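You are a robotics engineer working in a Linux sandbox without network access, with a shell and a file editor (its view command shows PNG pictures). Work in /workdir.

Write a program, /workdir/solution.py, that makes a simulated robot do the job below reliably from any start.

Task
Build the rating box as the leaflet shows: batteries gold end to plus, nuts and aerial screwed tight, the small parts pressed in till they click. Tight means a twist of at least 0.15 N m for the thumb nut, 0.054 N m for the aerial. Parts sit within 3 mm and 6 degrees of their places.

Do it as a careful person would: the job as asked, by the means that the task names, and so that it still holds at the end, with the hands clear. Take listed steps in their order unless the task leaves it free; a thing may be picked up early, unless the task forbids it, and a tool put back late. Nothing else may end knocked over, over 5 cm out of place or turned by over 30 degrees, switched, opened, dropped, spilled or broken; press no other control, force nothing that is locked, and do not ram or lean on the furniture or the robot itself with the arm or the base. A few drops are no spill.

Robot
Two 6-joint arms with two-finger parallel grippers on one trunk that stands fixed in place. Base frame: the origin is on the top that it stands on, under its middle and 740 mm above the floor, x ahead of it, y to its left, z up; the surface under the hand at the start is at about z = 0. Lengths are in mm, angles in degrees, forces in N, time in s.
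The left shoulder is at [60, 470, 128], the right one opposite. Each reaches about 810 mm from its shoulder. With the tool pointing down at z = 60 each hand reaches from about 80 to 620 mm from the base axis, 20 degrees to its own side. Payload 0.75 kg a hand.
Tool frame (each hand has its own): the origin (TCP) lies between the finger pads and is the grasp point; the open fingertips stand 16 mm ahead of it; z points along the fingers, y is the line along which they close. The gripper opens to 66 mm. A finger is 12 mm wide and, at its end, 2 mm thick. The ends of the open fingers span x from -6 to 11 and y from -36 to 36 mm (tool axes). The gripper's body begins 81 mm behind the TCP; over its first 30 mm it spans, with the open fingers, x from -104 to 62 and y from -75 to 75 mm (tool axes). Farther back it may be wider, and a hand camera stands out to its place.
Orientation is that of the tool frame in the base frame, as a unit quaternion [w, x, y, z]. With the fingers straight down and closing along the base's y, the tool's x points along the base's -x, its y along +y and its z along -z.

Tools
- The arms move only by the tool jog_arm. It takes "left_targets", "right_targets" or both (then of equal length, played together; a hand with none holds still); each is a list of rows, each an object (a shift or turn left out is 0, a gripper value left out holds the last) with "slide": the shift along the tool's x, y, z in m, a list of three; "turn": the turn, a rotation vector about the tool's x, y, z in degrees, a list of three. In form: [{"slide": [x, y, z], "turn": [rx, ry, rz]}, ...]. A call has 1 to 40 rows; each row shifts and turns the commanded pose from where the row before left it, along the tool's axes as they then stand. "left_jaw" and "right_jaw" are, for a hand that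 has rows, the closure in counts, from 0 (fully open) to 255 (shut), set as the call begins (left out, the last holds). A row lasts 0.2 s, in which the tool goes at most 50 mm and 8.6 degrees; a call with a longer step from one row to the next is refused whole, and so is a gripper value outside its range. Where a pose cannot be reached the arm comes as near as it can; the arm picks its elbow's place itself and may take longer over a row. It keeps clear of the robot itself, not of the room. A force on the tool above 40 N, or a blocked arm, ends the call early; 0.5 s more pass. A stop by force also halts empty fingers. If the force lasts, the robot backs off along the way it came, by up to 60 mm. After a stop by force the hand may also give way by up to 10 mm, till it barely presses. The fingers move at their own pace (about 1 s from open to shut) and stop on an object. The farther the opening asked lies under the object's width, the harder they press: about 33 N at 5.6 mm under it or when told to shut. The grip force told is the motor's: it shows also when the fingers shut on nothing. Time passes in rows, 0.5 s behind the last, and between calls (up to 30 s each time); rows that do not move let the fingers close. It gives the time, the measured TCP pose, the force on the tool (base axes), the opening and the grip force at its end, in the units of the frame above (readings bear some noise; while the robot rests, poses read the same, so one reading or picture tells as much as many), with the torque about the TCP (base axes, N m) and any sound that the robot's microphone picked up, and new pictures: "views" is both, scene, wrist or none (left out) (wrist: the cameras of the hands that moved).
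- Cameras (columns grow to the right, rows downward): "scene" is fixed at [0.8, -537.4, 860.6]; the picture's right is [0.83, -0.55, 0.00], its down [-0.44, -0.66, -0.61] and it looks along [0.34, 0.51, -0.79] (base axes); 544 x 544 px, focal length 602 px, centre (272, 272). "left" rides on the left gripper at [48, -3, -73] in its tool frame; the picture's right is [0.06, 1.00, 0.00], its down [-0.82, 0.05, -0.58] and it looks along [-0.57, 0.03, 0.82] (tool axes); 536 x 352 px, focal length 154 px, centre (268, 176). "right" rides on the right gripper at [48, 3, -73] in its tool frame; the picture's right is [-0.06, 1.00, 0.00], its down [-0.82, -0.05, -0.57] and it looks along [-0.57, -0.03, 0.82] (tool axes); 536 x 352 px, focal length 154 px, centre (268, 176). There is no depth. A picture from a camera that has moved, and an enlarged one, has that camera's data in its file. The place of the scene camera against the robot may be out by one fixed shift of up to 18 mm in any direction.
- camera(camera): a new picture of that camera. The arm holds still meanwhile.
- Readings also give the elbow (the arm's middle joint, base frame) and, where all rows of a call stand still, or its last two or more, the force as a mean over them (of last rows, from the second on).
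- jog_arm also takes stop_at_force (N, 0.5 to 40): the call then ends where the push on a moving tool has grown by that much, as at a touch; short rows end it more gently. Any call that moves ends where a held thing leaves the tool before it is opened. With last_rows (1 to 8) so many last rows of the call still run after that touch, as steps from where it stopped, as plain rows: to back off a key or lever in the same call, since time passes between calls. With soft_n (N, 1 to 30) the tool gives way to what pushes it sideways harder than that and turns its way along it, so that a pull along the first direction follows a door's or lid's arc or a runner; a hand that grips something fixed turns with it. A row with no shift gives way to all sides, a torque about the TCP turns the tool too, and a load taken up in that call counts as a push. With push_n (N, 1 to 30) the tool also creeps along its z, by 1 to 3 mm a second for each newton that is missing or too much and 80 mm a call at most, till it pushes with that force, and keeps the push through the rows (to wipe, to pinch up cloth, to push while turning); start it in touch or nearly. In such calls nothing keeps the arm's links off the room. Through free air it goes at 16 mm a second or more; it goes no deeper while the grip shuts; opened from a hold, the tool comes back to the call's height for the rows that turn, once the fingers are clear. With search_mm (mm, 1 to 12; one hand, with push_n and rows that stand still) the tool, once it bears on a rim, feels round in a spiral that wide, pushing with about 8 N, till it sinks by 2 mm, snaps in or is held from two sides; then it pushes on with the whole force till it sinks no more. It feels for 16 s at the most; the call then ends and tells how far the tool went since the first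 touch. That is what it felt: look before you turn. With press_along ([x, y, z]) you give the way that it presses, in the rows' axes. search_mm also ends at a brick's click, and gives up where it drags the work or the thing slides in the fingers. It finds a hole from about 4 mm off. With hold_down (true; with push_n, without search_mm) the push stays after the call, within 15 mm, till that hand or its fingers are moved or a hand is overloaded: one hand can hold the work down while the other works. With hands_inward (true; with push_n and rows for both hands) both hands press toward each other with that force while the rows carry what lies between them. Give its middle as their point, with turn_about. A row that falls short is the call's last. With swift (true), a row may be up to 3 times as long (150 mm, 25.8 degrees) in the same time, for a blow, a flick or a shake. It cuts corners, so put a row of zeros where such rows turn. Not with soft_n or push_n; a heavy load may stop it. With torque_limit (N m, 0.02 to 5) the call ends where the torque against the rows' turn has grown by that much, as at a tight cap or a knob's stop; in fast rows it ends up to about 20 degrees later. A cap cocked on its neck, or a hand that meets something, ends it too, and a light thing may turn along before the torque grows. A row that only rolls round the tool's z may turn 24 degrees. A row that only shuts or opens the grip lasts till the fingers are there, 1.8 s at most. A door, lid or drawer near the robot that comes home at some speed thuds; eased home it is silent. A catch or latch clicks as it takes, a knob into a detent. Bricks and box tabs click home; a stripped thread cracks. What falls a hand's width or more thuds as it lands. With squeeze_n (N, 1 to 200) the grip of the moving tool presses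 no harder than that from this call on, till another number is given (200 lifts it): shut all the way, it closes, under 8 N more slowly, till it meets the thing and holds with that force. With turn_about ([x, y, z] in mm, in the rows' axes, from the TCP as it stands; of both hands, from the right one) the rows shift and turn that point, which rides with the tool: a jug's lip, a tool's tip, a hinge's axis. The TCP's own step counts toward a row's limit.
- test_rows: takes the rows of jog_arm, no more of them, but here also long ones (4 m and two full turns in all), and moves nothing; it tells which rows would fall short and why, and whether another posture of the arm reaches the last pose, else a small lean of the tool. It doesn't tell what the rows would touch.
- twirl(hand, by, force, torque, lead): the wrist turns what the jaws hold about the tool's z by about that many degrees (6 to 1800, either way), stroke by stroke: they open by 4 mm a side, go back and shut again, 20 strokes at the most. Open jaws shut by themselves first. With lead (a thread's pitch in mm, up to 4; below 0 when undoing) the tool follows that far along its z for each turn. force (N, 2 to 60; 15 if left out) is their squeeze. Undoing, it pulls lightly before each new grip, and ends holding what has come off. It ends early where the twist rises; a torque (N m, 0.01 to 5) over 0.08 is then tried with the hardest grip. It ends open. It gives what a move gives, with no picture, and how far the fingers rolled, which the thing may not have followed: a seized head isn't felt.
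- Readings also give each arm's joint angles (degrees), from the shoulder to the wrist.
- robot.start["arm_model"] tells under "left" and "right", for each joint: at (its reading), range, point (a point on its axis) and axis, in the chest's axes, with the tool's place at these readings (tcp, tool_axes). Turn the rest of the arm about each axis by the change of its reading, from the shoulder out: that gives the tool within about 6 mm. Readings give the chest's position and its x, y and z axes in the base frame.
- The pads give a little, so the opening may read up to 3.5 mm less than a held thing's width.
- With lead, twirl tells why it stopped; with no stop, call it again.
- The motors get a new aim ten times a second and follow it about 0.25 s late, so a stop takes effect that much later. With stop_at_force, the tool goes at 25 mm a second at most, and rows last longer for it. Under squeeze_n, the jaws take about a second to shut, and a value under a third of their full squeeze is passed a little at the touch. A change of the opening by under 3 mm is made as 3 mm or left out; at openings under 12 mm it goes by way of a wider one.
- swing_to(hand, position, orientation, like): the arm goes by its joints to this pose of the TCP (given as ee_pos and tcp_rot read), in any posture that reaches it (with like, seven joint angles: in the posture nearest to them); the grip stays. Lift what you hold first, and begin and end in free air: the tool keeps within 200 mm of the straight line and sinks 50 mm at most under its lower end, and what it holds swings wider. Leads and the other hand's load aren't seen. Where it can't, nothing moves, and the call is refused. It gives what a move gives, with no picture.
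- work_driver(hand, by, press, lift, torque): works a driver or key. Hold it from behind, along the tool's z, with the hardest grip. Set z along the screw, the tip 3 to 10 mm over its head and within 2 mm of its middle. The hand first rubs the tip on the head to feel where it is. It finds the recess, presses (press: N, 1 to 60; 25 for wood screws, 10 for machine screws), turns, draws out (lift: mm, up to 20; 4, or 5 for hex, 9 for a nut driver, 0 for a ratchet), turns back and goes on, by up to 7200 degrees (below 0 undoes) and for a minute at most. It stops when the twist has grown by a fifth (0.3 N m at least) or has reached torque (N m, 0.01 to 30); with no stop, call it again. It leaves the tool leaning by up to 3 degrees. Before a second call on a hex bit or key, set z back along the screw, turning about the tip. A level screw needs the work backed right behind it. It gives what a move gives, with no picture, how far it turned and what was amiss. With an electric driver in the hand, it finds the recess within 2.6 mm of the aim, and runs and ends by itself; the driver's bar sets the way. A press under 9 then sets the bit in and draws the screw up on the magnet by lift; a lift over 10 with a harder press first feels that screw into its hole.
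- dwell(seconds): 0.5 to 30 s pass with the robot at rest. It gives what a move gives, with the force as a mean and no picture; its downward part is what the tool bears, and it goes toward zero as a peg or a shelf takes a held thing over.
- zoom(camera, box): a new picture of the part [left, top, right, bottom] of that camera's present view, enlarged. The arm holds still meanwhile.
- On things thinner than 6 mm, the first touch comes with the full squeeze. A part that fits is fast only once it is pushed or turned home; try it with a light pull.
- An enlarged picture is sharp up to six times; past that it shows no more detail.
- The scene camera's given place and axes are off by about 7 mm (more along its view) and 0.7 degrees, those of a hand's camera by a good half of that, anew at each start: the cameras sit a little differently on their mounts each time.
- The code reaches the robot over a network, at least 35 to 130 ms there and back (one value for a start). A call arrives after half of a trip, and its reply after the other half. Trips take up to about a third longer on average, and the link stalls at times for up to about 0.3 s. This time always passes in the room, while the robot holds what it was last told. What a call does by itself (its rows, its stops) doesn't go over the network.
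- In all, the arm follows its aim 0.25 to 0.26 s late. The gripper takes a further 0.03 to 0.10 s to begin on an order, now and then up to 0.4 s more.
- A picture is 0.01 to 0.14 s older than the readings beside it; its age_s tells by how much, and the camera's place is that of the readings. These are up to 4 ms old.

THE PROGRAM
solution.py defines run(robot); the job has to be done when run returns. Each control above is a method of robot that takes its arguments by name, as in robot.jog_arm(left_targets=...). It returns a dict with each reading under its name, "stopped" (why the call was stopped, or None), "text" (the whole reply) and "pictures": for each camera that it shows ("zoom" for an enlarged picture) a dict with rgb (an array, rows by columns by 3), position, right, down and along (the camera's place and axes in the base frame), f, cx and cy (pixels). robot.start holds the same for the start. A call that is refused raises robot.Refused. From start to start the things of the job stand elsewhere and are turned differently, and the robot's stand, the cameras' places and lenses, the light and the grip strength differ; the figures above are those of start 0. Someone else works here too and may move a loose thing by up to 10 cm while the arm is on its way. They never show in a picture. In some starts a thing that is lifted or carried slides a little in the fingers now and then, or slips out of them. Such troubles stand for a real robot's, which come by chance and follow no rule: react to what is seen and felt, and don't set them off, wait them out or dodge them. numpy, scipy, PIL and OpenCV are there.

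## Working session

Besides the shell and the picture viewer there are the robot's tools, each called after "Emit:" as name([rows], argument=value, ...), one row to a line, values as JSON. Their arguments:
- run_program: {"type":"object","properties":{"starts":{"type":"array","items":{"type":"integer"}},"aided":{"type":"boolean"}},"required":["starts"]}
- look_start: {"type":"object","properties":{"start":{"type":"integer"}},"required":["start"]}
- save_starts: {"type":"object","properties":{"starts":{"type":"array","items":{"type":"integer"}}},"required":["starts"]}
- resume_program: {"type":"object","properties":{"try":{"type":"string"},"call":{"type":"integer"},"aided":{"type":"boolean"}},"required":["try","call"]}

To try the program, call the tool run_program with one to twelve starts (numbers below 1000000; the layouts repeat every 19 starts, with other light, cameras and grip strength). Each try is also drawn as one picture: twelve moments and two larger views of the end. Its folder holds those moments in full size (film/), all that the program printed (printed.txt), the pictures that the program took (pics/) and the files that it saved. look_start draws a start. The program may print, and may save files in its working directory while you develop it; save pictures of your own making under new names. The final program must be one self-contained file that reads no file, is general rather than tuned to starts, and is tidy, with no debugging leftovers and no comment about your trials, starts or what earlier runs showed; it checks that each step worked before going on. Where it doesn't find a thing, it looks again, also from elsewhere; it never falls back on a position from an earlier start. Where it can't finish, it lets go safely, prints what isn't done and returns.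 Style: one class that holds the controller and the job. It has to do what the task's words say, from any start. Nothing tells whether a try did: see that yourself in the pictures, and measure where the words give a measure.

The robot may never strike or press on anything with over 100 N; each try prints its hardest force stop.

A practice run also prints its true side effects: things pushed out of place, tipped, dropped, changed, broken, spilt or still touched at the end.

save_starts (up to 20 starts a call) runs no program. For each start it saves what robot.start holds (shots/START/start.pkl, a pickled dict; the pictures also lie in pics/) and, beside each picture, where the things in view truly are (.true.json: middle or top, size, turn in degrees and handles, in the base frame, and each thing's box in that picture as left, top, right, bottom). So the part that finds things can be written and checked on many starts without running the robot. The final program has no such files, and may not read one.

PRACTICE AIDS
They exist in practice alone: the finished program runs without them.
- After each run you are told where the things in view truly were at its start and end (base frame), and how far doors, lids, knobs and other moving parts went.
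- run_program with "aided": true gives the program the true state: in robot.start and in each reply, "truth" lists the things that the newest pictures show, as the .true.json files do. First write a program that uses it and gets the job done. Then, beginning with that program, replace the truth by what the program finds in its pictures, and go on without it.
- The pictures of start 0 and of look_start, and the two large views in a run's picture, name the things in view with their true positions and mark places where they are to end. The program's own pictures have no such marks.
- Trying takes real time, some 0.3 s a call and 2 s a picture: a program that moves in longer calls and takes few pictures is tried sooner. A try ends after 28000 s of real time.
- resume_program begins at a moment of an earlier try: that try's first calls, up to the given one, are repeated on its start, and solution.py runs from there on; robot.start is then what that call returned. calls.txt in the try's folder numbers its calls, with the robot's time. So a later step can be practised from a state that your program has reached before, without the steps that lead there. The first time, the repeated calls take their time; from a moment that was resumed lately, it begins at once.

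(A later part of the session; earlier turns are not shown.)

```bash
cd /workdir && wc src/*.py && cat src/a_head.py src/b_shapes.py
```

```text
   192   1026   7411 src/a_head.py
   318   2257  16662 src/b_shapes.py
   293   1906  15487 src/c_vision.py
   294   1757  16433 src/d_class.py
   174   1110   9138 src/e_motion.py
   163    919   8746 src/f_survey.py
   113    890   7029 src/g_plan.py
   381   2135  19660 src/h_handle.py
    62    234   2460 src/i_job.py
  1990  12234 103026 total
"""Builds the rating box with two soft arms, guided by the cameras on the hands."""
import math
from types import SimpleNamespace

import cv2
import numpy as np
from scipy.linalg import block_diag
from scipy.spatial.transform import Rotation

# Lengths are in mm, angles in degrees, forces in N. Poses are 4 x 4 matrices.

# ---------------------------------------------------------------- poses


def rotation(vector):
    """The rotation matrix of a rotation vector."""
    return cv2.Rodrigues(np.radians(np.asarray(vector, float)))[0]


def turn_of(matrix):
    """The rotation vector of a rotation matrix or pose."""
    return Rotation.from_matrix(matrix[:3, :3]).as_rotvec(degrees=True)


def pose(x=0.0, y=0.0, z=0.0, rx=0.0, ry=0.0, rz=0.0):
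    """A shift together with a rotation vector."""
    out = np.eye(4)
    out[:3, :3] = rotation((rx, ry, rz))
    out[:3, 3] = x, y, z
    return out


def twist_of(matrix):
    """The six numbers that pose() makes this pose from."""
    return np.concatenate([matrix[:3, 3], turn_of(matrix)])


def inverse(matrix):
    out = np.eye(4)
    out[:3, :3] = matrix[:3, :3].T
    out[:3, 3] = -out[:3, :3] @ matrix[:3, 3]
    return out


def carry(matrix, points):
    return np.asarray(points, float) @ matrix[:3, :3].T + matrix[:3, 3]


def shifted(matrix, x=0.0, y=0.0, z=0.0):
    """The pose moved along the base axes."""
    return pose(x, y, z) @ matrix


def heading(matrix):
    return math.degrees(math.atan2(matrix[1, 0], matrix[0, 0]))


def wrap(angle):
    return (angle + 180.0) % 360.0 - 180.0


def norm(vector):
    return float(np.linalg.norm(vector))


def pointing_down(x, y, z, yaw=0.0, pitch=0.0):
    """A tool pose with the fingers down; pitch leans it about the closing axis."""
    return pose(x, y, z, rz=yaw) @ pose(ry=180.0 + pitch)


# ---------------------------------------------------------------- the arms

SIDE = {"left": 1.0, "right": -1.0}
OTHER = {"left": "right", "right": "left"}
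SHOULDER = {"left": np.array([60.0, 470.0, 128.0]), "right": np.array([60.0, -470.0, 128.0])}
UPPER_ARM = (59.55, 300.0)
FOREARM = 300.0
WRIST_TO_TCP = 199.7
JOINT_LOW = np.array([-170.0, -100.0, 20.0, -170.0, -100.0, -168.0])
JOINT_HIGH = np.array([170.0, 67.0, 172.0, 170.0, 122.0, 168.0])
FRICTION = np.array([0.35, 0.68, 0.33, 0.12, 0.12, 0.38])  # lag of a moving joint behind its aim
SAG = np.array([0.0, 0.13, 0.08, 1.0, 1.5, 0.0])  # degrees for each N m of weight
GIVE = np.array([0.75, 0.17, 0.28, 0.75, 0.6, 1.0])  # degrees for each N m that a push adds
FULL_OPENING = 66.0
FINGERTIP = 16.0


def arm_frames(hand, q):
    """The tool's pose at these joint angles, and a point and the direction of each axis."""
    side = SIDE[hand]
    shoulder = SHOULDER[hand]
    waist = rotation((0, 0, -side * q[0]))
    elbow = shoulder + waist @ rotation((0, q[1], 0)) @ (UPPER_ARM[0], 0, UPPER_ARM[1])
    forearm = waist @ rotation((0, q[1] + q[2] - 90, 0))
    wrist = elbow + FOREARM * forearm[:, 0]
    rolled = forearm @ rotation((-side * q[3], 0, 0))
    palm = rolled @ rotation((0, q[4], 0)) @ rotation((-side * q[5], 0, 0))
    tool = np.eye(4)
    tool[:3, :3] = palm[:, ::-1] * (-1, 1, 1)
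    tool[:3, 3] = wrist + WRIST_TO_TCP * palm[:, 0]
    points = np.array([shoulder, shoulder, elbow, wrist, wrist, wrist])
    axes = np.array([(0, 0, -side), waist[:, 1], waist[:, 1], -side * forearm[:, 0],
                     rolled[:, 1], -side * palm[:, 0]])
    return tool, points, axes


def tool_at(hand, q):
    return arm_frames(hand, q)[0]


def joints_at(hand, tool, near=None):
    """The elbow-up joint angles for a tool pose, or None if it is too far."""
    side = SIDE[hand]
    x, y, z = tool[:3, 3] - WRIST_TO_TCP * tool[:3, 2] - SHOULDER[hand]
    upper = math.hypot(*UPPER_ARM)
    span = math.sqrt(x * x + y * y + z * z)
    if not 20.0 < span < upper + FOREARM:
        return None
    lift = math.atan2(z, math.hypot(x, y))
    at_shoulder = math.acos((upper ** 2 + span ** 2 - FOREARM ** 2) / (2 * upper * span))
    at_wrist = math.acos((FOREARM ** 2 + span ** 2 - upper ** 2) / (2 * FOREARM * span))
    q1 = -side * math.degrees(math.atan2(y, x))
    q2 = math.degrees(math.atan2(UPPER_ARM[1], UPPER_ARM[0]) - lift - at_shoulder)
    q3 = math.degrees(at_wrist - lift) + 90 - q2
    forearm = rotation((0, 0, -side * q1)) @ rotation((0, q2 + q3 - 90, 0))
    palm = forearm.T @ (tool[:3, 2::-1] * (1, 1, -1))
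    q4 = -side * math.degrees(math.atan2(palm[1, 0], -palm[2, 0]))
    q5 = math.degrees(math.acos(np.clip(palm[0, 0], -1, 1)))
    q6 = -side * math.degrees(math.atan2(palm[0, 1], palm[0, 2]))
    q = np.array([q1, q2, q3, q4, q5, q6])
    if near is not None:
        flipped = np.array([q1, q2, q3, wrap(q4 + 180), -q5, wrap(q6 + 180)])
        q = min((q, flipped), key=lambda option: norm(wrap(option - near)))
        q = near + wrap(q - near)
    return q


def weight_torques(hand, q):
    """What the arm's own weight puts on each joint, in N m."""
    tool, points, axes = arm_frames(hand, q)
    masses = ((0.8, 0.3 * points[1] + 0.7 * points[2], 2), (0.75, 0.45 * points[2] + 0.55 * points[3], 3),
              (0.9, carry(tool, (-15, 0, -105)), 6))
    torques = np.zeros(6)
    for mass, centre, joints in masses:
        arms = (centre - points[:joints]) / 1000
        torques[:joints] += 9.81 * mass * (arms[:, 0] * axes[:joints, 1] - arms[:, 1] * axes[:joints, 0])
    return torques


def joint_effects(hand, q):
    """How the tool shifts and turns, in base axes, for a degree at each joint."""
    tool, points, axes = arm_frames(hand, q)
    return np.vstack([np.radians(np.cross(axes, tool[:3, 3] - points)).T, axes.T])


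def read_joints(hand, reply):
    """The joint angles that agree best with the rounded readings of joints and tool."""
    q = np.delete(np.array(reply[hand + "_joint angles"], float), 2)
    w, x, y, z = reply[hand + "_tcp_rot"]
    tool = tool_at(hand, q)
    turn = turn_of(Rotation.from_quat([x, y, z, w]).as_matrix() @ tool[:3, :3].T)
    miss = np.concatenate([reply[hand + "_ee_pos"] - tool[:3, 3], turn])
    weights = np.array([0.5, 0.5, 0.5, 0.9, 0.9, 0.9])
    effects = joint_effects(hand, q) * weights[:, None]
    return q + np.linalg.solve(effects.T @ effects + np.eye(6), effects.T @ (miss * weights))


def levered(effects, offset):
    """Shifts and turns of a frame, as they show at a point this far from its origin."""
    return np.vstack([effects[:3] + np.radians(np.cross(effects[3:].T, offset)).T, effects[3:]])


def rows_between(hand, start, end, pace):
    """The rows of jog_arm that lead straight from one set of joint angles to another."""
    count = 1
    while True:
        tools = [tool_at(hand, q) for q in np.linspace(start, end, count + 1)]
        steps = np.array([twist_of(inverse(one) @ two) for one, two in zip(tools, tools[1:])])
        excess = max(np.linalg.norm(steps[:, :3], axis=1).max() / pace, np.linalg.norm(steps[:, 3:], axis=1).max() / 8.3)
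        if excess <= 1:
            return [{"slide": (step[:3] / 1000).tolist(), "turn": step[3:].tolist()} for step in steps]
        count = math.ceil(count * excess)


def jaw_counts(opening):
    return int(np.clip(255 * (1 - opening / FULL_OPENING), 0, 255))


def camera_pose(shot):
    out = pose(*shot["position"])
    out[:3, :3] = Rotation.from_matrix(np.array([shot["right"], shot["down"], shot["along"]], float).T).as_matrix()
    return out


# ---------------------------------------------------------------- shapes


def block(colour, x, y, z, edges="tv"):
    """A box. Its edges to look for: t top rim, b bottom rim, v uprights, h rim of a hole."""
    low, high = np.array([x, y, z], float).T
    return SimpleNamespace(round=False, low=low, high=high, colour=colour, edges=edges)


def drum(colour, radius, z, edges="tbv", at=(0.0, 0.0)):
    """A cylinder along z."""
    solid = block(colour, (at[0] - radius, at[0] + radius), (at[1] - radius, at[1] + radius), z, edges)
    solid.round, solid.radius, solid.centre = True, radius, np.array(at, float)
    return solid


def about(middle, half):
    return middle - half, middle + half


def on(height):
    """The z range of a mark or a hole drawn on a face."""
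    return height - 0.5, height + 0.02


def corners(low, high):
    return np.array([(x, y, z) for x in (low[0], high[0]) for y in (low[1], high[1]) for z in (low[2], high[2])])


def rim_points(solid, top):
    """Points whose hull is the solid, cut off at this height."""
    if not solid.round:
        return corners(solid.low, (*solid.high[:2], top))
    angles = np.linspace(0, 2 * math.pi, 12, endpoint=False)
    rim = solid.centre + solid.radius * np.column_stack([np.cos(angles), np.sin(angles)])
    return np.array([(*point, z) for point in rim for z in (solid.low[2], top)])


def bounds(shape):
    return np.min([solid.low for solid in shape], 0), np.max([solid.high for solid in shape], 0)


def middle_of(shape, placed):
    return carry(placed, np.mean(bounds(shape), 0))


def first_hit(shape, origins, rays):
    """How many ray lengths away each ray enters the shape (inf if never), and which solid."""
    rays = np.where(np.abs(rays) < 1e-9, 1e-9, rays)
    origins = np.broadcast_to(origins, rays.shape)
    depths = np.empty((len(shape), len(rays)))
    for index, solid in enumerate(shape):
        one, two = (solid.low - origins) / rays, (solid.high - origins) / rays
        enter, leave = np.minimum(one, two).max(1), np.maximum(one, two).min(1)
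        if solid.round:
            offset = origins[:, :2] - solid.centre
            square = (rays[:, :2] ** 2).sum(1)
            middle = -(offset * rays[:, :2]).sum(1) / square
            half = np.sqrt(np.maximum(middle ** 2 - ((offset ** 2).sum(1) - solid.radius ** 2) / square, 0))
            enter, leave = np.maximum(enter, middle - half), np.minimum(leave, middle + half)
        depths[index] = np.where((leave > enter) & (leave > 0), enter, np.inf)
    return depths.min(0), depths.argmin(0)


def hidden(shape, points, eye):
    """Which points the shape hides from the eye, all in the shape's frame."""
    rays = points - eye
    return first_hit(shape, eye, rays)[0] < 1 - 0.7 / np.linalg.norm(rays, axis=1)


def distance_to(shape, points):
    """The distance of each point from the shape, below zero inside it."""
    nearest = np.full(len(points), np.inf)
    for solid in shape:
        gaps = np.maximum(solid.low - points, points - solid.high)
        if solid.round:
            gaps = np.column_stack([np.hypot(*(points[:, :2] - solid.centre).T) - solid.radius, gaps[:, 2]])
        nearest = np.minimum(nearest, np.linalg.norm(np.maximum(gaps, 0), axis=1) + np.minimum(gaps.max(1), 0))
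    return nearest


def along_line(start, end, step):
    """Points along a line, each followed by the line's direction."""
    start, end = np.asarray(start, float), np.asarray(end, float)
    length = norm(end - start)
    count = int(np.clip(length / step, 1, 110))
    shares = (np.arange(count)[:, None] + 0.5) / count
    return np.hstack([start + shares * (end - start), np.tile((end - start) / length, (count, 1))])


def outline(shape, eye, step):
    """Points, directions and the edge's number along the edges that the eye can see, in the shape's frame."""
    edges = []
    for solid in shape:
        rims = [z for flag, z in (("t", solid.high[2]), ("h", solid.high[2]), ("b", solid.low[2])) if flag in solid.edges]
        if solid.round:
            way = eye[:2] - solid.centre
            facing = math.atan2(way[1], way[0])
            arc = 1.7 if "h" in solid.edges else math.pi
            count = int(np.clip(2 * arc * solid.radius / step, 6, 48))
            angles = facing + arc * (2 * (np.arange(count) + 0.5) / count - 1)
            cos, sin, zero = np.cos(angles), np.sin(angles), np.zeros(count)
            lines = [np.column_stack([solid.centre[0] + solid.radius * cos, solid.centre[1] + solid.radius * sin,
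                                      zero + z, -sin, cos, zero]) for z in rims]
            graze = math.acos(min(1.0, solid.radius / norm(way)))
            feet = [solid.centre + solid.radius * np.array([math.cos(angle), math.sin(angle)])
                    for angle in (facing - graze, facing + graze)]
        else:
            feet = corners(solid.low, solid.high)[[0, 2, 6, 4], :2]
            lines = [along_line((*feet[i - 1], z), (*feet[i], z), step) for z in rims for i in range(4)]
        if "v" in solid.edges:
            lines += [along_line((*foot, solid.low[2]), (*foot, solid.high[2]), step) for foot in feet]
        edges += [np.column_stack([line, np.full(len(line), len(edges) + number)]) for number, line in enumerate(lines)]
    edges = np.vstack(edges)
    return edges[~hidden(shape, edges[:, :3], eye)]


def finger_edges(opening):
    """The edges of both fingers that show against the table, in the tool's frame."""
    lines = []
    for side in (-1, 1):
        for start, end, step in (((9.3, 2.8, 13.7), (15.2, 16.2, -16.2), 2.0), ((7.4, -0.1, 16.0), (0.5, -0.1, 16.0), 1.0),
                                 ((-2.1, 0.2, 13.0), (-17.7, 4.6, -29.7), 2.5)):
            ends = (np.array([start, end]) + (0, opening / 2, 0)) * (1, side, 1)
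            lines.append(along_line(*ends, step))
    return np.pad(np.vstack(lines), ((0, 0), (0, 1)))


def finger_core(lines, opening):
    """For each point on a finger's edge, a point well inside that finger."""
    return np.column_stack([np.full(len(lines), 2.0), np.sign(lines[:, 1]) * (opening / 2 + 6), np.full(len(lines), -8.0)])


def finger_slices(opening, side, heights):
    """The corners of a finger's cross sections at these z of the tool."""
    points = []
    for z in heights:
        back = FINGERTIP - z
        points += [(x, side * (opening / 2 + y), z) for x in (-1.0 - 0.365 * back, 8.9 + 0.2 * back)
                   for y in (0.1 * back, 1.8 + 0.447 * back)]
    return np.array(points)


def finger_root(opening, side):
    return corners((-30.0, opening / 2 + 6, -62.0), (28.0, opening / 2 + 60, -44.0)) * (1, side, 1)


def finger_blocks(opening, held):
    """Blocks round the fingers, in the frame of the thing that they hold in this pose."""
    pieces = [carry(inverse(held), finger_slices(opening, side, span)) for side in (-1, 1) for span in ((17, 10), (10, 0), (0, -20))]
    return [block("any", *zip(piece.min(0), piece.max(0))) for piece in pieces]


def gripper_points(opening):
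    """Points on the fingers, the gripper's body and the camera, in the tool's frame."""
    parts = []
    for side in (-1, 1):
        slices = finger_slices(opening, side, (16, 13, 10, 6, 2, -3, -9, -16, -24, -33, -44))
        parts += [slices, (slices[0::4] + slices[2::4]) / 2, (slices[1::4] + slices[3::4]) / 2,
                  np.clip(finger_root(opening, side), -75, 75)]
    body = np.mgrid[-104:62.1:16.6, -75:75.1:18.75, -111:-80:30].reshape(3, -1).T
    wrist = np.mgrid[-45:46:45, -45:46:45, -240:-139:50].reshape(3, -1).T
    return np.vstack(parts + [body, wrist, [(55, 0, -68)]])


# ---------------------------------------------------------------- the things of the job

DECK = 9.3  # top of the chassis plate
ROOF = 43.7  # top of the hood, from its own foot
STUDS = (-152.0, 152.0)
CELLS = (-108.1, -44.1)
BUTTON_COLOURS = ("red", "orange", "yellow", "green", "blue")
BUTTON_HOLES = tuple(-74.0 + 35.0 * index for index in range(5))
ROW = 4.0  # y of the hood's row of holes
LEAFLET_LEAN = 60.0
KNOB_SHAFT, LENS_HOLE, AERIAL_STUD = -113.3, 98.0, 122.0

SHAPES = {
    "chassis": [block("dark", (-172, 172), (-36, 36), (0, DECK))]
    + [block("dark", about(x, 11.8), (-24.5, 24.5), (DECK, 12.2), "") for x in STUDS]
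    + [drum("metal", 3.0, (12, 64.2), "v", (x, 0)) for x in STUDS]
    + [drum("pale", 4.1, (DECK, 20), "tv", (x, y)) for x in (16, 104) for y in (-14, 14)]
    + [drum("pale", 2.0, (20, 26), "v", at) for at in ((16, -14), (104, 14))]
    + [block("metal", about(x + end, 1.35), (-6.05, 6.05), (DECK, 24.4), "t") for x in CELLS for end in (-27.4, 27.4)]
    + [block("red", about(x + 21.1, 4.4), about(-16.2, 4.4), on(DECK), "t") for x in CELLS],
    "hood": [block("pale", (-167.2, 167.2), (-28.1, 28.1), (0, ROOF))]
    + [drum("dark", 10.1, on(ROOF), "h", (x, ROW)) for x in BUTTON_HOLES]
    + [drum("dark", 3.3, on(ROOF), "h", (x, 0)) for x in STUDS]
    + [drum("dark", 4.6, on(ROOF), "h", (LENS_HOLE, ROW)),
       drum("brass", 2.5, (ROOF, 53), "v", (AERIAL_STUD, ROW)),
       drum("metal", 2.85, (ROOF, 55), "tv", (KNOB_SHAFT, ROW)),
       block("dark", (-91.3, 83.3), (-24, -13.4), on(ROOF), "t")],
    "leaflet": [block("pale", (0, 297), (-210, 210), (-3, 0))],
    "board": [block("green", (-52, 52), (-21, 21), (0, 2), "t"),
              drum("any", 2.6, on(2), "h", (-44, -14)), drum("any", 2.6, on(2), "h", (44, 14)),
              block("dark", about(-24.3, 11.4), (-5.55, 5.55), (2, 7.6), "tb"),
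              block("any", about(-24.3, 9.3), (-3.3, 3.3), on(7.6), ""),
              block("dark", about(2, 6), (-6, 6), (2, 3.5), "t"),
              drum("dark", 6.2, (2, 8), "tbv", (28, 0))],
    "battery": [drum("blue", 7, (-24.9, 9.7)), drum("brass", 7, (9.7, 24.1), "tv")],
    "radio": [block("dark", (-9, 9), (-3, 3), (0, 6), ""), block("blue", (-13, 13), (-11, 11), (6, 8), "tb"),
              block("metal", (-12.15, 12.15), (-10.1, 10.1), (8, 16), "tv")],
    "buzzer": [drum("dark", 3.4, (0, 5.4), "v"), drum("dark", 8.8, (5.4, 15)), drum("pale", 1.7, on(15), "t")],
    "nut": [drum("brass", 7.1, (0, 7.3), "v"), drum("brass", 10.8, (7.3, 18)), drum("any", 2.8, on(18), "t")],
    "knob": [drum("dark", 10.3, (0, 17.1)), drum("pale", 8.05, (17.1, 18.4), "t")],
    "lens": [drum("pale", 8.05, (5.2, 15.8)), drum("pale", 5.5, (15.8, 20), ""),
             drum("dark", 4.5, (1.4, 5.2), "bv"), drum("dark", 3.3, (0, 1.4), "b")],
    "aerial": [drum("dark", 7.5, (0, 27.4)), drum("dark", 4.1, (27.4, 72), "tv"), drum("dark", 3.0, (72, 75), "t")],
    "mast": [drum("dark", 60, (0, 50)), drum("dark", 42, (50, 900))],
    "arm base": [drum("dark", 108, (0, 22)), drum("dark", 72, (22, 170))],
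}
SHAPES.update({colour: [drum(colour, 9.5, (0, 11), "v"), drum(colour, 13.2, (11, 19.3)), drum(colour, 10.5, (19.3, 23.6), "t")]
               for colour in BUTTON_COLOURS})

OWN_COLOUR = {"chassis": "dark", "hood": "pale", "board": "green", "battery": "blue", "radio": "pale",
              "buzzer": "dark", "nut": "brass", "knob": "dark", "lens": "pale", "aerial": "dark",
              **{colour: colour for colour in BUTTON_COLOURS}}
ROUND = ("battery", "buzzer", "nut", "knob", "lens", "aerial") + BUTTON_COLOURS
KINDS = ("chassis", "hood", "board", "battery", "battery", "radio", "buzzer", "nut", "nut") + BUTTON_COLOURS + ("knob", "lens", "aerial")
LAID_OUT = {"board": pose(z=18), "battery": pose(z=15, ry=90), "lens": pose(z=20, rx=180),
            "aerial": pose(z=4)}

# How each thing is held: the height on it of the point between the pads, and that point in the tool's frame.
HOLDS = {"hood": (31, (2, 0, 2)), "board": (1, (3, 0, 11)), "battery": (0, (3, 0, 12.5)), "radio": (11, (3, 0, 11.5)),
         "buzzer": (10, (3, 0, 11)), "nut": (12.6, (1, 0, 8)), "knob": (10, (3, 0, 10)), "lens": (12.5, (3, 0, 15)),
         "aerial": (24, (1.3, 0, 12)), **{colour: (16, (3, 0, 14)) for colour in BUTTON_COLOURS}}
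# How far above its seat each part first meets its base, and how far above it a loose part comes to rest once it is in.
ENTRIES = {"battery": (10.5, 5.5), "board": (6, 0), "radio": (6, 3.5), "buzzer": (5.5, 1), "hood": (15, 0), "nut": (11.2, 7),
           "knob": (11.5, 1), "lens": (5.2, 1), "aerial": (9.3, 3), **{colour: (11, 2) for colour in BUTTON_COLOURS}}
CLICKING = ("battery", "radio", "buzzer", "knob", "lens") + BUTTON_COLOURS
# For each screwed part: the twist that counts as tight (N m), the thread's pitch, and the degrees a row at which it is run down.
THREADS = {"nut": (0.15, 1.25, 22.0), "aerial": (0.054, 1.0, 6.0)}
PITCHES = (0, -10, 10, -20, 20, -32, 35, -55)


def variants(kind, placed):
    """The poses that are as good as this one."""
    return [placed @ pose(rz=spin) for spin in range(0, 360, 15 if kind in ROUND else 180 if kind == "radio" else 360)]


def grips_of(kind, placed):
    """Ways to hold a thing that lies in this pose: a name for the grip, the thing's pose spun to suit it, the tool's pose."""
    height, pad = HOLDS[kind]
    point = carry(placed, (0, 0, height))
    standing = kind in ROUND and abs(placed[2, 2]) > 0.95
    if kind in ROUND and kind != "battery" and not standing:
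        pad = (3, 0, 12)
    pad = np.maximum(pad, (0, 0, FINGERTIP + 2.5 - point[2]))
    if kind in ROUND:
        across = np.cross(placed[:3, 2], (0, 0, 1))
    else:
        across = placed[:3, int(kind != "radio" or abs(placed[2, 1]) < abs(placed[2, 0]) + 0.2)]
    along = math.degrees(math.atan2(across[1], across[0])) + 90
    for yaw in range(0, 360, 15) if standing else (along, along + 180):
        closing = placed[:3, :3].T @ rotation((0, 0, yaw))[:, 1]
        spun = placed @ pose(rz=math.degrees(math.atan2(-closing[0], closing[1]))) if kind in ROUND else placed
        for pitch in PITCHES:
            yield (pitch, standing or yaw), spun, pointing_down(*point, yaw, pitch) @ pose(*-pad)


def upright_grip(kind):
    """The tool's pose in the frame of a standing thing that it holds from straight above."""
    height, pad = HOLDS[kind]
    return pointing_down(0, 0, height) @ pose(*np.negative(pad))


def width_of(kind, grip):
    """How far apart the fingers are with this grip, the tool's pose in the thing's frame."""
    return np.ptp(bounds(SHAPES[kind]), axis=0)[np.abs(grip[:3, 1]).argmax()]


def resting(kind, turn):
    """The pose of a thing that is turned so and touches the table."""
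    points = np.vstack([rim_points(solid, solid.high[2]) for solid in SHAPES[kind]])
    return shifted(turn, *-middle_of(SHAPES[kind], turn)[:2], -carry(turn, points)[:, 2].min())


def laid_out(kind):
    return [LAID_OUT.get(kind, pose())]


def any_rest(kind):
    """All the ways in which a thing may lie: as it was laid out, or on a side of its hull that is under its middle."""
    if kind in ("chassis", "hood"):
        return [pose()]
    shape = SHAPES[kind]
    volumes = [np.prod(solid.high - solid.low) for solid in shape]
    middle = np.average([(solid.low + solid.high) / 2 for solid in shape], 0, volumes)
    leans = np.radians(np.arange(181))
    rests = laid_out(kind)
    for axis in (0, 1) if kind == "radio" else (0,):
        points = np.vstack([corners(solid.low, solid.high) for solid in shape]) - middle
        heights = (np.outer(np.sin(leans), points[:, axis]) - np.outer(np.cos(leans), points[:, 2])).max(1)
        padded = np.pad(heights, 1, "reflect")
        for lean in np.flatnonzero((heights < padded[:-2]) & (heights <= padded[2:])):
            rest = resting(kind, pose(rx=lean) if axis else pose(ry=lean))
            if all(abs(rest[2, 2] - other[2, 2]) + abs(rest[2, 0] - other[2, 0]) + abs(rest[2, 3] - other[2, 3]) / 30 > 0.15 for other in rests):
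                rests.append(rest)
    return rests


def on_table(kind, shift, turn):
    """How far the pose of a thing on the table may be out, given that for its place and heading."""
    raised = kind in LAID_OUT and kind != "lens"
    lean = 0.7 if kind in ("battery", "aerial") else 0.05
    return shift, shift, 1.0 if raised else 0.2, lean, lean, turn


# The leaflet's steps: what goes where on which base.
STEPS = ([("battery", "chassis", pose(x, 0, 20.8, ry=90)) for x in CELLS]
         + [("board", "chassis", pose(60, 0, 20)), ("radio", "board", pose(-24.3, 0, 2)), ("buzzer", "board", pose(28, 0, 2.6)),
            ("hood", "chassis", pose(z=DECK))]
         + [("nut", "hood", pose(x, 0, ROOF)) for x in STUDS]
         + [(colour, "hood", pose(x, ROW, ROOF - 11)) for colour, x in zip(BUTTON_COLOURS, BUTTON_HOLES)]
         + [("knob", "hood", pose(KNOB_SHAFT, ROW, ROOF + 0.6)), ("lens", "hood", pose(LENS_HOLE, ROW, ROOF - 5.2)),
            ("aerial", "hood", pose(AERIAL_STUD, ROW, ROOF))])
```

```bash
cd /workdir && cat src/c_vision.py
```

```text
# ---------------------------------------------------------------- pictures

COLOURS = ("any", "dark", "pale", "metal", "red", "orange", "yellow", "brass", "green", "blue", "wood")
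TABLE_X, TABLE_Y = (-70.0, 760.0), (-570.0, 570.0)  # where things are looked for


def ramp(values, none, full):
    return np.clip((values - none) / (full - none), 0, 1)


def colour_maps(rgb, free, shaded):
    """How well each pixel fits each colour, judged against the wood of the table; shaded says that the hand is close above."""
    hue, saturation, value = cv2.split(cv2.cvtColor(rgb / 255, cv2.COLOR_RGB2HSV))
    woody = free & (np.abs(hue - 33) < 13) & (saturation > 0.4) & (value > 0.18)
    wood_hue, wood_value = 33.0, 0.55
    if woody.mean() > 0.03:
        wood_hue, wood_value = np.median(hue[woody]), np.median(value[woody])
    tint, light = wrap(hue - wood_hue), value / wood_value

    def band(low, high, soft):
        return ramp(tint, low - soft, low) * ramp(tint, high + soft, high)

    lit = ramp(light, 0.12, 0.25)
    grey = ramp(saturation, 0.45, 0.3)
    vivid = ramp(saturation, 0.62, 0.75) * lit
    maps = {
        "any": np.full_like(hue, 0.8),
        "dark": np.maximum(ramp(light, 0.5, 0.33), grey * ramp(light, 0.85, 0.6)),
        "pale": grey * ramp(light, 0.45, 0.7),
        "metal": np.maximum(grey * ramp(light, 0.3, 0.5), 0.4),
        "red": band(-45, -22, 6) * ramp(saturation, 0.4, 0.6) * lit,
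        "orange": band(-16, -7 + 3 * shaded, 4) * vivid * ramp(light * (1 + shaded), 0.5, 0.8),
        "yellow": band(8, 22, 4) * vivid * ramp(light * (1 + shaded), 0.7, 1.1),
        "brass": band(7, 22, 4) * vivid,
        "green": band(70, 140, 20) * ramp(saturation, 0.25, 0.45) * lit,
        "blue": ramp(np.abs(wrap(hue - 228)), 45, 25) * ramp(saturation, 0.3, 0.5),
        "wood": band(-5, 9, 4) * ramp(saturation, 0.22, 0.35) * ramp(light, 0.3, 0.45),
    }
    return np.array([maps[name] for name in COLOURS], np.float32)


def project(picture, points):
    """Columns and rows of points in the base frame; far outside for those behind the camera."""
    local = carry(inverse(picture.camera), points)
    depth = np.where(local[..., 2:] > 5, local[..., 2:], 1e-3)
    return local[..., :2] / depth * picture.focus + picture.centre


def rays_through(picture, pixels):
    """Directions in the base frame, one mm of depth long."""
    return np.column_stack([(pixels - picture.centre) / picture.focus, np.ones(len(pixels))]) @ picture.camera[:3, :3].T


def pixel_at(image, pixels):
    """Row and column of the nearest pixels, and whether they lie in the picture."""
    height, width = image.shape[-2:]
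    columns, rows = np.moveaxis(np.rint(np.clip(pixels, -9, 9999)).astype(int), -1, 0)
    inside = (columns > 1) & (columns < width - 2) & (rows > 1) & (rows < height - 2)
    return rows * inside, columns * inside, inside


def in_view(picture, points):
    rows, columns, inside = pixel_at(picture.free, project(picture, points))
    return inside & picture.free[rows, columns]


def blot(mask, picture, points, margin):
    """Clears the mask where the hull of these points shows."""
    hull = cv2.convexHull(np.clip(project(picture, points), -3e4, 3e4).astype(np.int32))
    layer = cv2.fillConvexPoly(np.zeros(mask.shape, np.uint8), hull, 1)
    mask &= cv2.polylines(layer, [hull], True, 1, max(1, int(2 * margin))) == 0


def displaced(placed, change):
    """A pose shifted, and turned about its own origin, along the axes of its parent."""
    out = placed.copy()
    out[:3, 3] += change[:3]
    out[:3, :3] = rotation(change[3:]) @ placed[:3, :3]
    return out


def pattern_of(shape, hit, solid, points):
    """Sample points with the colours to expect there, from a grid of rays cast at a shape.

    A fringe of rays that missed is kept too, with the colour index -1.
    """
    fringe = cv2.dilate(hit.astype(np.uint8), np.ones((5, 5))).astype(bool) & ~hit
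    colours = np.where(hit, np.array([COLOURS.index(part.colour) for part in shape])[solid], -1)
    keep = (hit | fringe) & (colours != 0)
    points, colours = points[keep], colours[keep]
    chosen = np.concatenate([np.flatnonzero(colours == colour)[::1 + (colours == colour).sum() // 110]
                             for colour in np.unique(colours)])
    counts = np.bincount(colours + 1)[colours[chosen] + 1]
    weights = counts ** 0.35 / np.bincount(colours[chosen] + 1)[colours[chosen] + 1]
    return SimpleNamespace(points=points[chosen], colours=colours[chosen], weights=weights / weights.sum())


def pattern_from_above(shape, rest):
    """The pattern of a shape that lies in this pose, as seen from straight above."""
    box = carry(rest, corners(*bounds(shape)))
    step = max(np.sqrt(np.ptp(box[:, 0]) * np.ptp(box[:, 1])) / 60, 1.6)
    low, high = box.min(0) - 3 * step, box.max(0) + 3 * step
    xs, ys = np.mgrid[low[0]:high[0]:step, low[1]:high[1]:step]
    origins = np.column_stack([xs.ravel(), ys.ravel(), np.full(xs.size, 500.0)])
    depth, solid = first_hit(shape, carry(inverse(rest), origins), np.tile(-rest[2, :3], (xs.size, 1)))
    hit = np.isfinite(depth).reshape(xs.shape)
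    heights = np.where(hit, 500 - depth.reshape(xs.shape), 0).astype(np.float32)
    heights = np.where(hit, heights, cv2.dilate(heights, np.ones((5, 5))))
    return pattern_of(shape, hit, solid.reshape(xs.shape), np.dstack([xs, ys, heights]))


def pattern_in(picture, shape, placed):
    """The pattern of a shape as this picture would show it, or None if it is out of view."""
    box = project(picture, carry(placed, corners(*bounds(shape))))
    size = np.array(picture.free.shape[::-1])
    low, high = np.maximum(box.min(0), -0.1 * size), np.minimum(box.max(0), 1.1 * size)
    if (high - low < 3).any():
        return None
    step = max(math.sqrt(np.prod(high - low)) / (24 if len(shape) < 4 else 70), 1.0)
    columns, rows = np.mgrid[low[0] - 3 * step:high[0] + 3 * step:step, low[1] - 3 * step:high[1] + 3 * step:step]
    rays = rays_through(picture, np.column_stack([columns.ravel(), rows.ravel()]))
    eye = picture.camera[:3, 3]
    depth, solid = first_hit(shape, carry(inverse(placed), eye), rays @ placed[:3, :3])
    hit = np.isfinite(depth).reshape(rows.shape)
    if hit.sum() < 12:
        return None
    depth = np.where(hit, depth.reshape(rows.shape), 0).astype(np.float32)
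    depth = np.where(hit, depth, cv2.dilate(depth, np.ones((5, 5))))
    return pattern_of(shape, hit, solid.reshape(rows.shape), eye + rays.reshape(*rows.shape, 3) * depth[..., None])


def likeness(picture, pattern, points, surround):
    """How well the picture shows the pattern at each of these sets of points, from 0 to 1."""
    rows, columns, inside = pixel_at(picture.free, project(picture, points))
    fits = np.where(pattern.colours < 0, surround[rows, columns], picture.colours[pattern.colours, rows, columns])
    return np.where(inside & picture.free[rows, columns], fits, 0.5) @ pattern.weights


def root_of(spread):
    values, vectors = np.linalg.eigh(spread)
    return vectors * np.sqrt(np.maximum(values, 0))


def likeness_after(picture, pattern, origin, changes, surround):
    turns = Rotation.from_rotvec(changes[:, 3:], degrees=True).as_matrix()
    return likeness(picture, pattern, (pattern.points - origin) @ turns.transpose(0, 2, 1) + origin + changes[:, None, :3], surround)


def best_change(picture, pattern, origin, spread, surround, chance):
    """The likeliest displacement of a pattern within a covariance, by narrowing down random draws."""
    scale = root_of(spread)
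    middle, width = np.zeros(6), 1.2 * np.eye(6)
    for count in (500, 250, 200, 150, 100):
        draws = np.clip(np.vstack([middle, middle + chance.standard_normal((count, 6)) @ width.T]), -3.2, 3.2)
        scores = likeness_after(picture, pattern, origin, draws @ scale.T, surround)
        best = np.argsort(0.002 * (draws ** 2).sum(1) - scores)[:16]
        middle = draws[best[0]]
        width = np.linalg.cholesky(0.9 * np.cov(draws[best].T) + 0.06 * width @ width.T)
    return scale @ middle, scores[best[0]]


def edge_offsets(picture, points, directions, reach):
    """For points on edges: the image normals, and how far along them and how clear the edge is."""
    pixels = project(picture, points)
    tangents = project(picture, points + 0.01 * directions) - pixels
    tangents /= np.linalg.norm(tangents, axis=1, keepdims=True) + 1e-12
    normals = tangents[:, ::-1] * (1, -1)
    steps = np.arange(-math.ceil(reach) - 1, math.ceil(reach) + 1.1, 0.5)
    profile = 0
    for aside in (-1.3, 0.0, 1.3):
        at = (pixels[:, None] + steps[:, None] * normals[:, None] + aside * tangents[:, None]).astype(np.float32)
        profile = profile + cv2.remap(picture.rgb, at[..., 0], at[..., 1], cv2.INTER_LINEAR, None, cv2.BORDER_REPLICATE) / 3
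    slope = np.linalg.norm(profile[:, 2:] - profile[:, :-2], axis=2)
    strength = (slope / np.sqrt(profile[:, 1:-1].mean(2) + 12))[:, 1:-1]
    peaks = (slope[:, 1:-1] >= slope[:, :-2]) & (slope[:, 1:-1] > slope[:, 2:])
    merit = peaks * np.sqrt(ramp(strength, 0.25, 2.5)) * np.exp(-0.5 * (steps[2:-2] / (0.8 * reach)) ** 2)
    each, best = np.arange(len(points)), merit.argmax(1)
    before, top, after = (slope[each, best + shift] for shift in range(3))
    offsets = steps[best + 2] + np.clip(0.25 * (before - after) / np.minimum(before - 2 * top + after, -1e-6), -0.3, 0.3)
    return normals, offsets, ramp(strength[each, best], 0.3, 0.9) * peaks[each, best]


def fit_edges(picture, edges, origin, spread, change, reaches):
    """Refines a displacement about an origin, searching ever nearer round the edges (as outline gives them).

    The result holds the displacement, what the edges tell about it in information form,
    and the share that fits, in which short edges count for more than their length.
    """
    for reach in reaches:
        moved = displaced(pose(*origin), change)
        points = carry(moved, edges[:, :3] - origin)
        normals, offsets, clearness = edge_offsets(picture, points, edges[:, 3:6] @ moved[:3, :3].T, reach)
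        clearness *= in_view(picture, points)
        local = carry(inverse(picture.camera), points)
        pull = np.column_stack([normals, -(normals * local[:, :2]).sum(1) / local[:, 2]])
        pull = (pull * picture.focus / local[:, 2:]) @ picture.camera[:3, :3].T
        effects = np.hstack([pull, np.radians(np.cross(points - moved[:3, 3], pull))])
        wanted = offsets + effects @ change
        noise = max(0.6, reach / 3.5)
        for _ in range(3):
            weights = clearness / (noise ** 2 + (wanted - effects @ change) ** 2)
            certainty, evidence = effects.T @ (weights[:, None] * effects), effects.T @ (weights * wanted)
            change = spread @ np.linalg.solve(np.eye(6) + certainty @ spread, evidence)
    numbers = edges[:, 6].astype(int)
    fits = np.minimum(2 * clearness, 1) * ramp(np.abs(wanted - effects @ change), 1.8, 0.6)
    share = np.average(fits, weights=(np.bincount(numbers)[numbers] + 10) ** -0.5)
    return SimpleNamespace(change=change, certainty=certainty, evidence=evidence, share=share, extent=np.ptp(points, axis=0).max())


def placed_edges(placed, edges):
    return np.column_stack([carry(placed, edges[:, :3]), edges[:, 3:6] @ placed[:3, :3].T, edges[:, 6]])


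def table_guesses(picture, kind, rest, allowed, surround):
    """The poses on the table at which the picture is most like this thing, lying as in rest."""
    pattern = pattern_from_above(SHAPES[kind], rest)
    own = pattern.points[pattern.colours >= 0]
    width, length = np.sort(np.ptp(own[:, :2], axis=0))
    step = np.clip(width / 5, 3.0, 16.0)
    spins = kind in ROUND and abs(rest[2, 2]) > 0.99
    yaw_step = 360.0 if spins else math.degrees(2 * step / length)
    middle = own.mean(0)
    cells = np.mgrid[TABLE_X[0]:TABLE_X[1]:step, TABLE_Y[0]:TABLE_Y[1]:step, 0:1].reshape(3, -1).T
    rows, columns, inside = pixel_at(allowed, project(picture, cells + (0, 0, middle[2])))
    reach = max(7, int(picture.focus * (16 / picture.camera[2, 3] - 0.025)))
    coloured = cv2.dilate(picture.colours[COLOURS.index(OWN_COLOUR[kind])] * allowed, np.ones((reach, reach)))
    cells = cells[inside & allowed[rows, columns] & (coloured[rows, columns] > 0.5)]
    if not len(cells):
        return []
    yaws = np.arange(0, 360, yaw_step)
    turned = [(pattern.points - middle * (1, 1, 0)) @ rotation((0, 0, yaw)).T for yaw in yaws]
    scores = np.array([likeness(picture, pattern, cells[:, None] + points, surround) for points in turned])
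    guesses = []
    while len(guesses) < 4 and scores.max() > 0.55:
        yaw, cell = np.unravel_index(scores.argmax(), scores.shape)
        guesses.append(pose(*cells[cell], rz=yaws[yaw]) @ pose(*-middle[:2]) @ rest)
        near = np.linalg.norm(cells - cells[cell], axis=1) < max(0.8 * width, 0.3 * length)
        scores[np.ix_(np.abs(wrap(yaws - yaws[yaw])) < 50, near)] = 0
    return [(guess, (0.6 * step, 0.6 * step, 0, 0, 0, 0 if spins else 0.6 * yaw_step)) for guess in guesses]


# ---------------------------------------------------------------- the room as a map of heights

GRID_ORIGIN, GRID_STEP, GRID_SIZE = np.array([-200.0, -760.0]), 2.0, (560, 760)
GAPS = (0, 2, 4, 8, 14, 24)  # the sideways clearances that are told apart


def cells_of(points):
    """The indices of the map's cells under these points."""
    cells = np.rint((points[..., :2] - GRID_ORIGIN) / GRID_STEP).astype(int)
    return tuple(np.moveaxis(np.clip(cells, 0, np.array(GRID_SIZE) - 1), -1, 0))


def grid_points():
    xs, ys = np.indices(GRID_SIZE) * GRID_STEP + GRID_ORIGIN[:, None, None]
    return np.dstack([xs, ys, np.zeros(GRID_SIZE)])


def widened(layer, radius):
    return cv2.dilate(layer, cv2.getStructuringElement(cv2.MORPH_ELLIPSE, (2 * round(radius / GRID_STEP) + 1,) * 2))


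def height_map(bodies):
    """The height of the topmost of these (shape, pose) over each cell."""
    heights = np.zeros(GRID_SIZE, np.float32)
    points = grid_points() + (0, 0, 1000)
    for shape, placed in bodies:
        window = tuple(slice(index.min(), index.max() + 1) for index in cells_of(carry(placed, corners(*bounds(shape)))))
        origins = carry(inverse(placed), points[window].reshape(-1, 3))
        depth = first_hit(shape, origins, np.tile(-placed[2, :3], (len(origins), 1)))[0]
        heights[window] = np.maximum(heights[window], 1000 - depth.reshape(heights[window].shape))
    return heights


def clearance(room, clouds, margins):
    """The widest of GAPS that each cloud of points keeps from the room; -1 where it runs into it."""
    cells = cells_of(clouds)
    levels = sum(((clouds[..., 2] - margins) > layer[cells]).all(-1).astype(int) for layer in room)
    return np.array((-1,) + GAPS)[levels]


def leaflet_foot(covered):
    """The pose of the leaflet's lower edge, from a map with 1 for paper and -1 for bare table; None if there is none."""
    probes = np.mgrid[-28:100:8, -244:245:12].reshape(2, -1).T
    inside = (probes[:, 0] > 0) & (np.abs(probes[:, 1]) < 210)
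    weights = np.where(inside, 1 / inside.sum(), -1 / (~inside).sum())
    places = np.mgrid[250:680:6, -400:401:10].reshape(2, -1).T
    yaws = np.arange(-24, 25, 3)
    scores = np.array([covered[cells_of(places[:, None] + probes @ rotation((0, 0, yaw))[:2, :2].T)] @ weights for yaw in yaws])
    yaw, place = np.unravel_index(scores.argmax(), scores.shape)
    return pose(*places[place], rz=yaws[yaw]) if scores.max() > 0.9 else None
```

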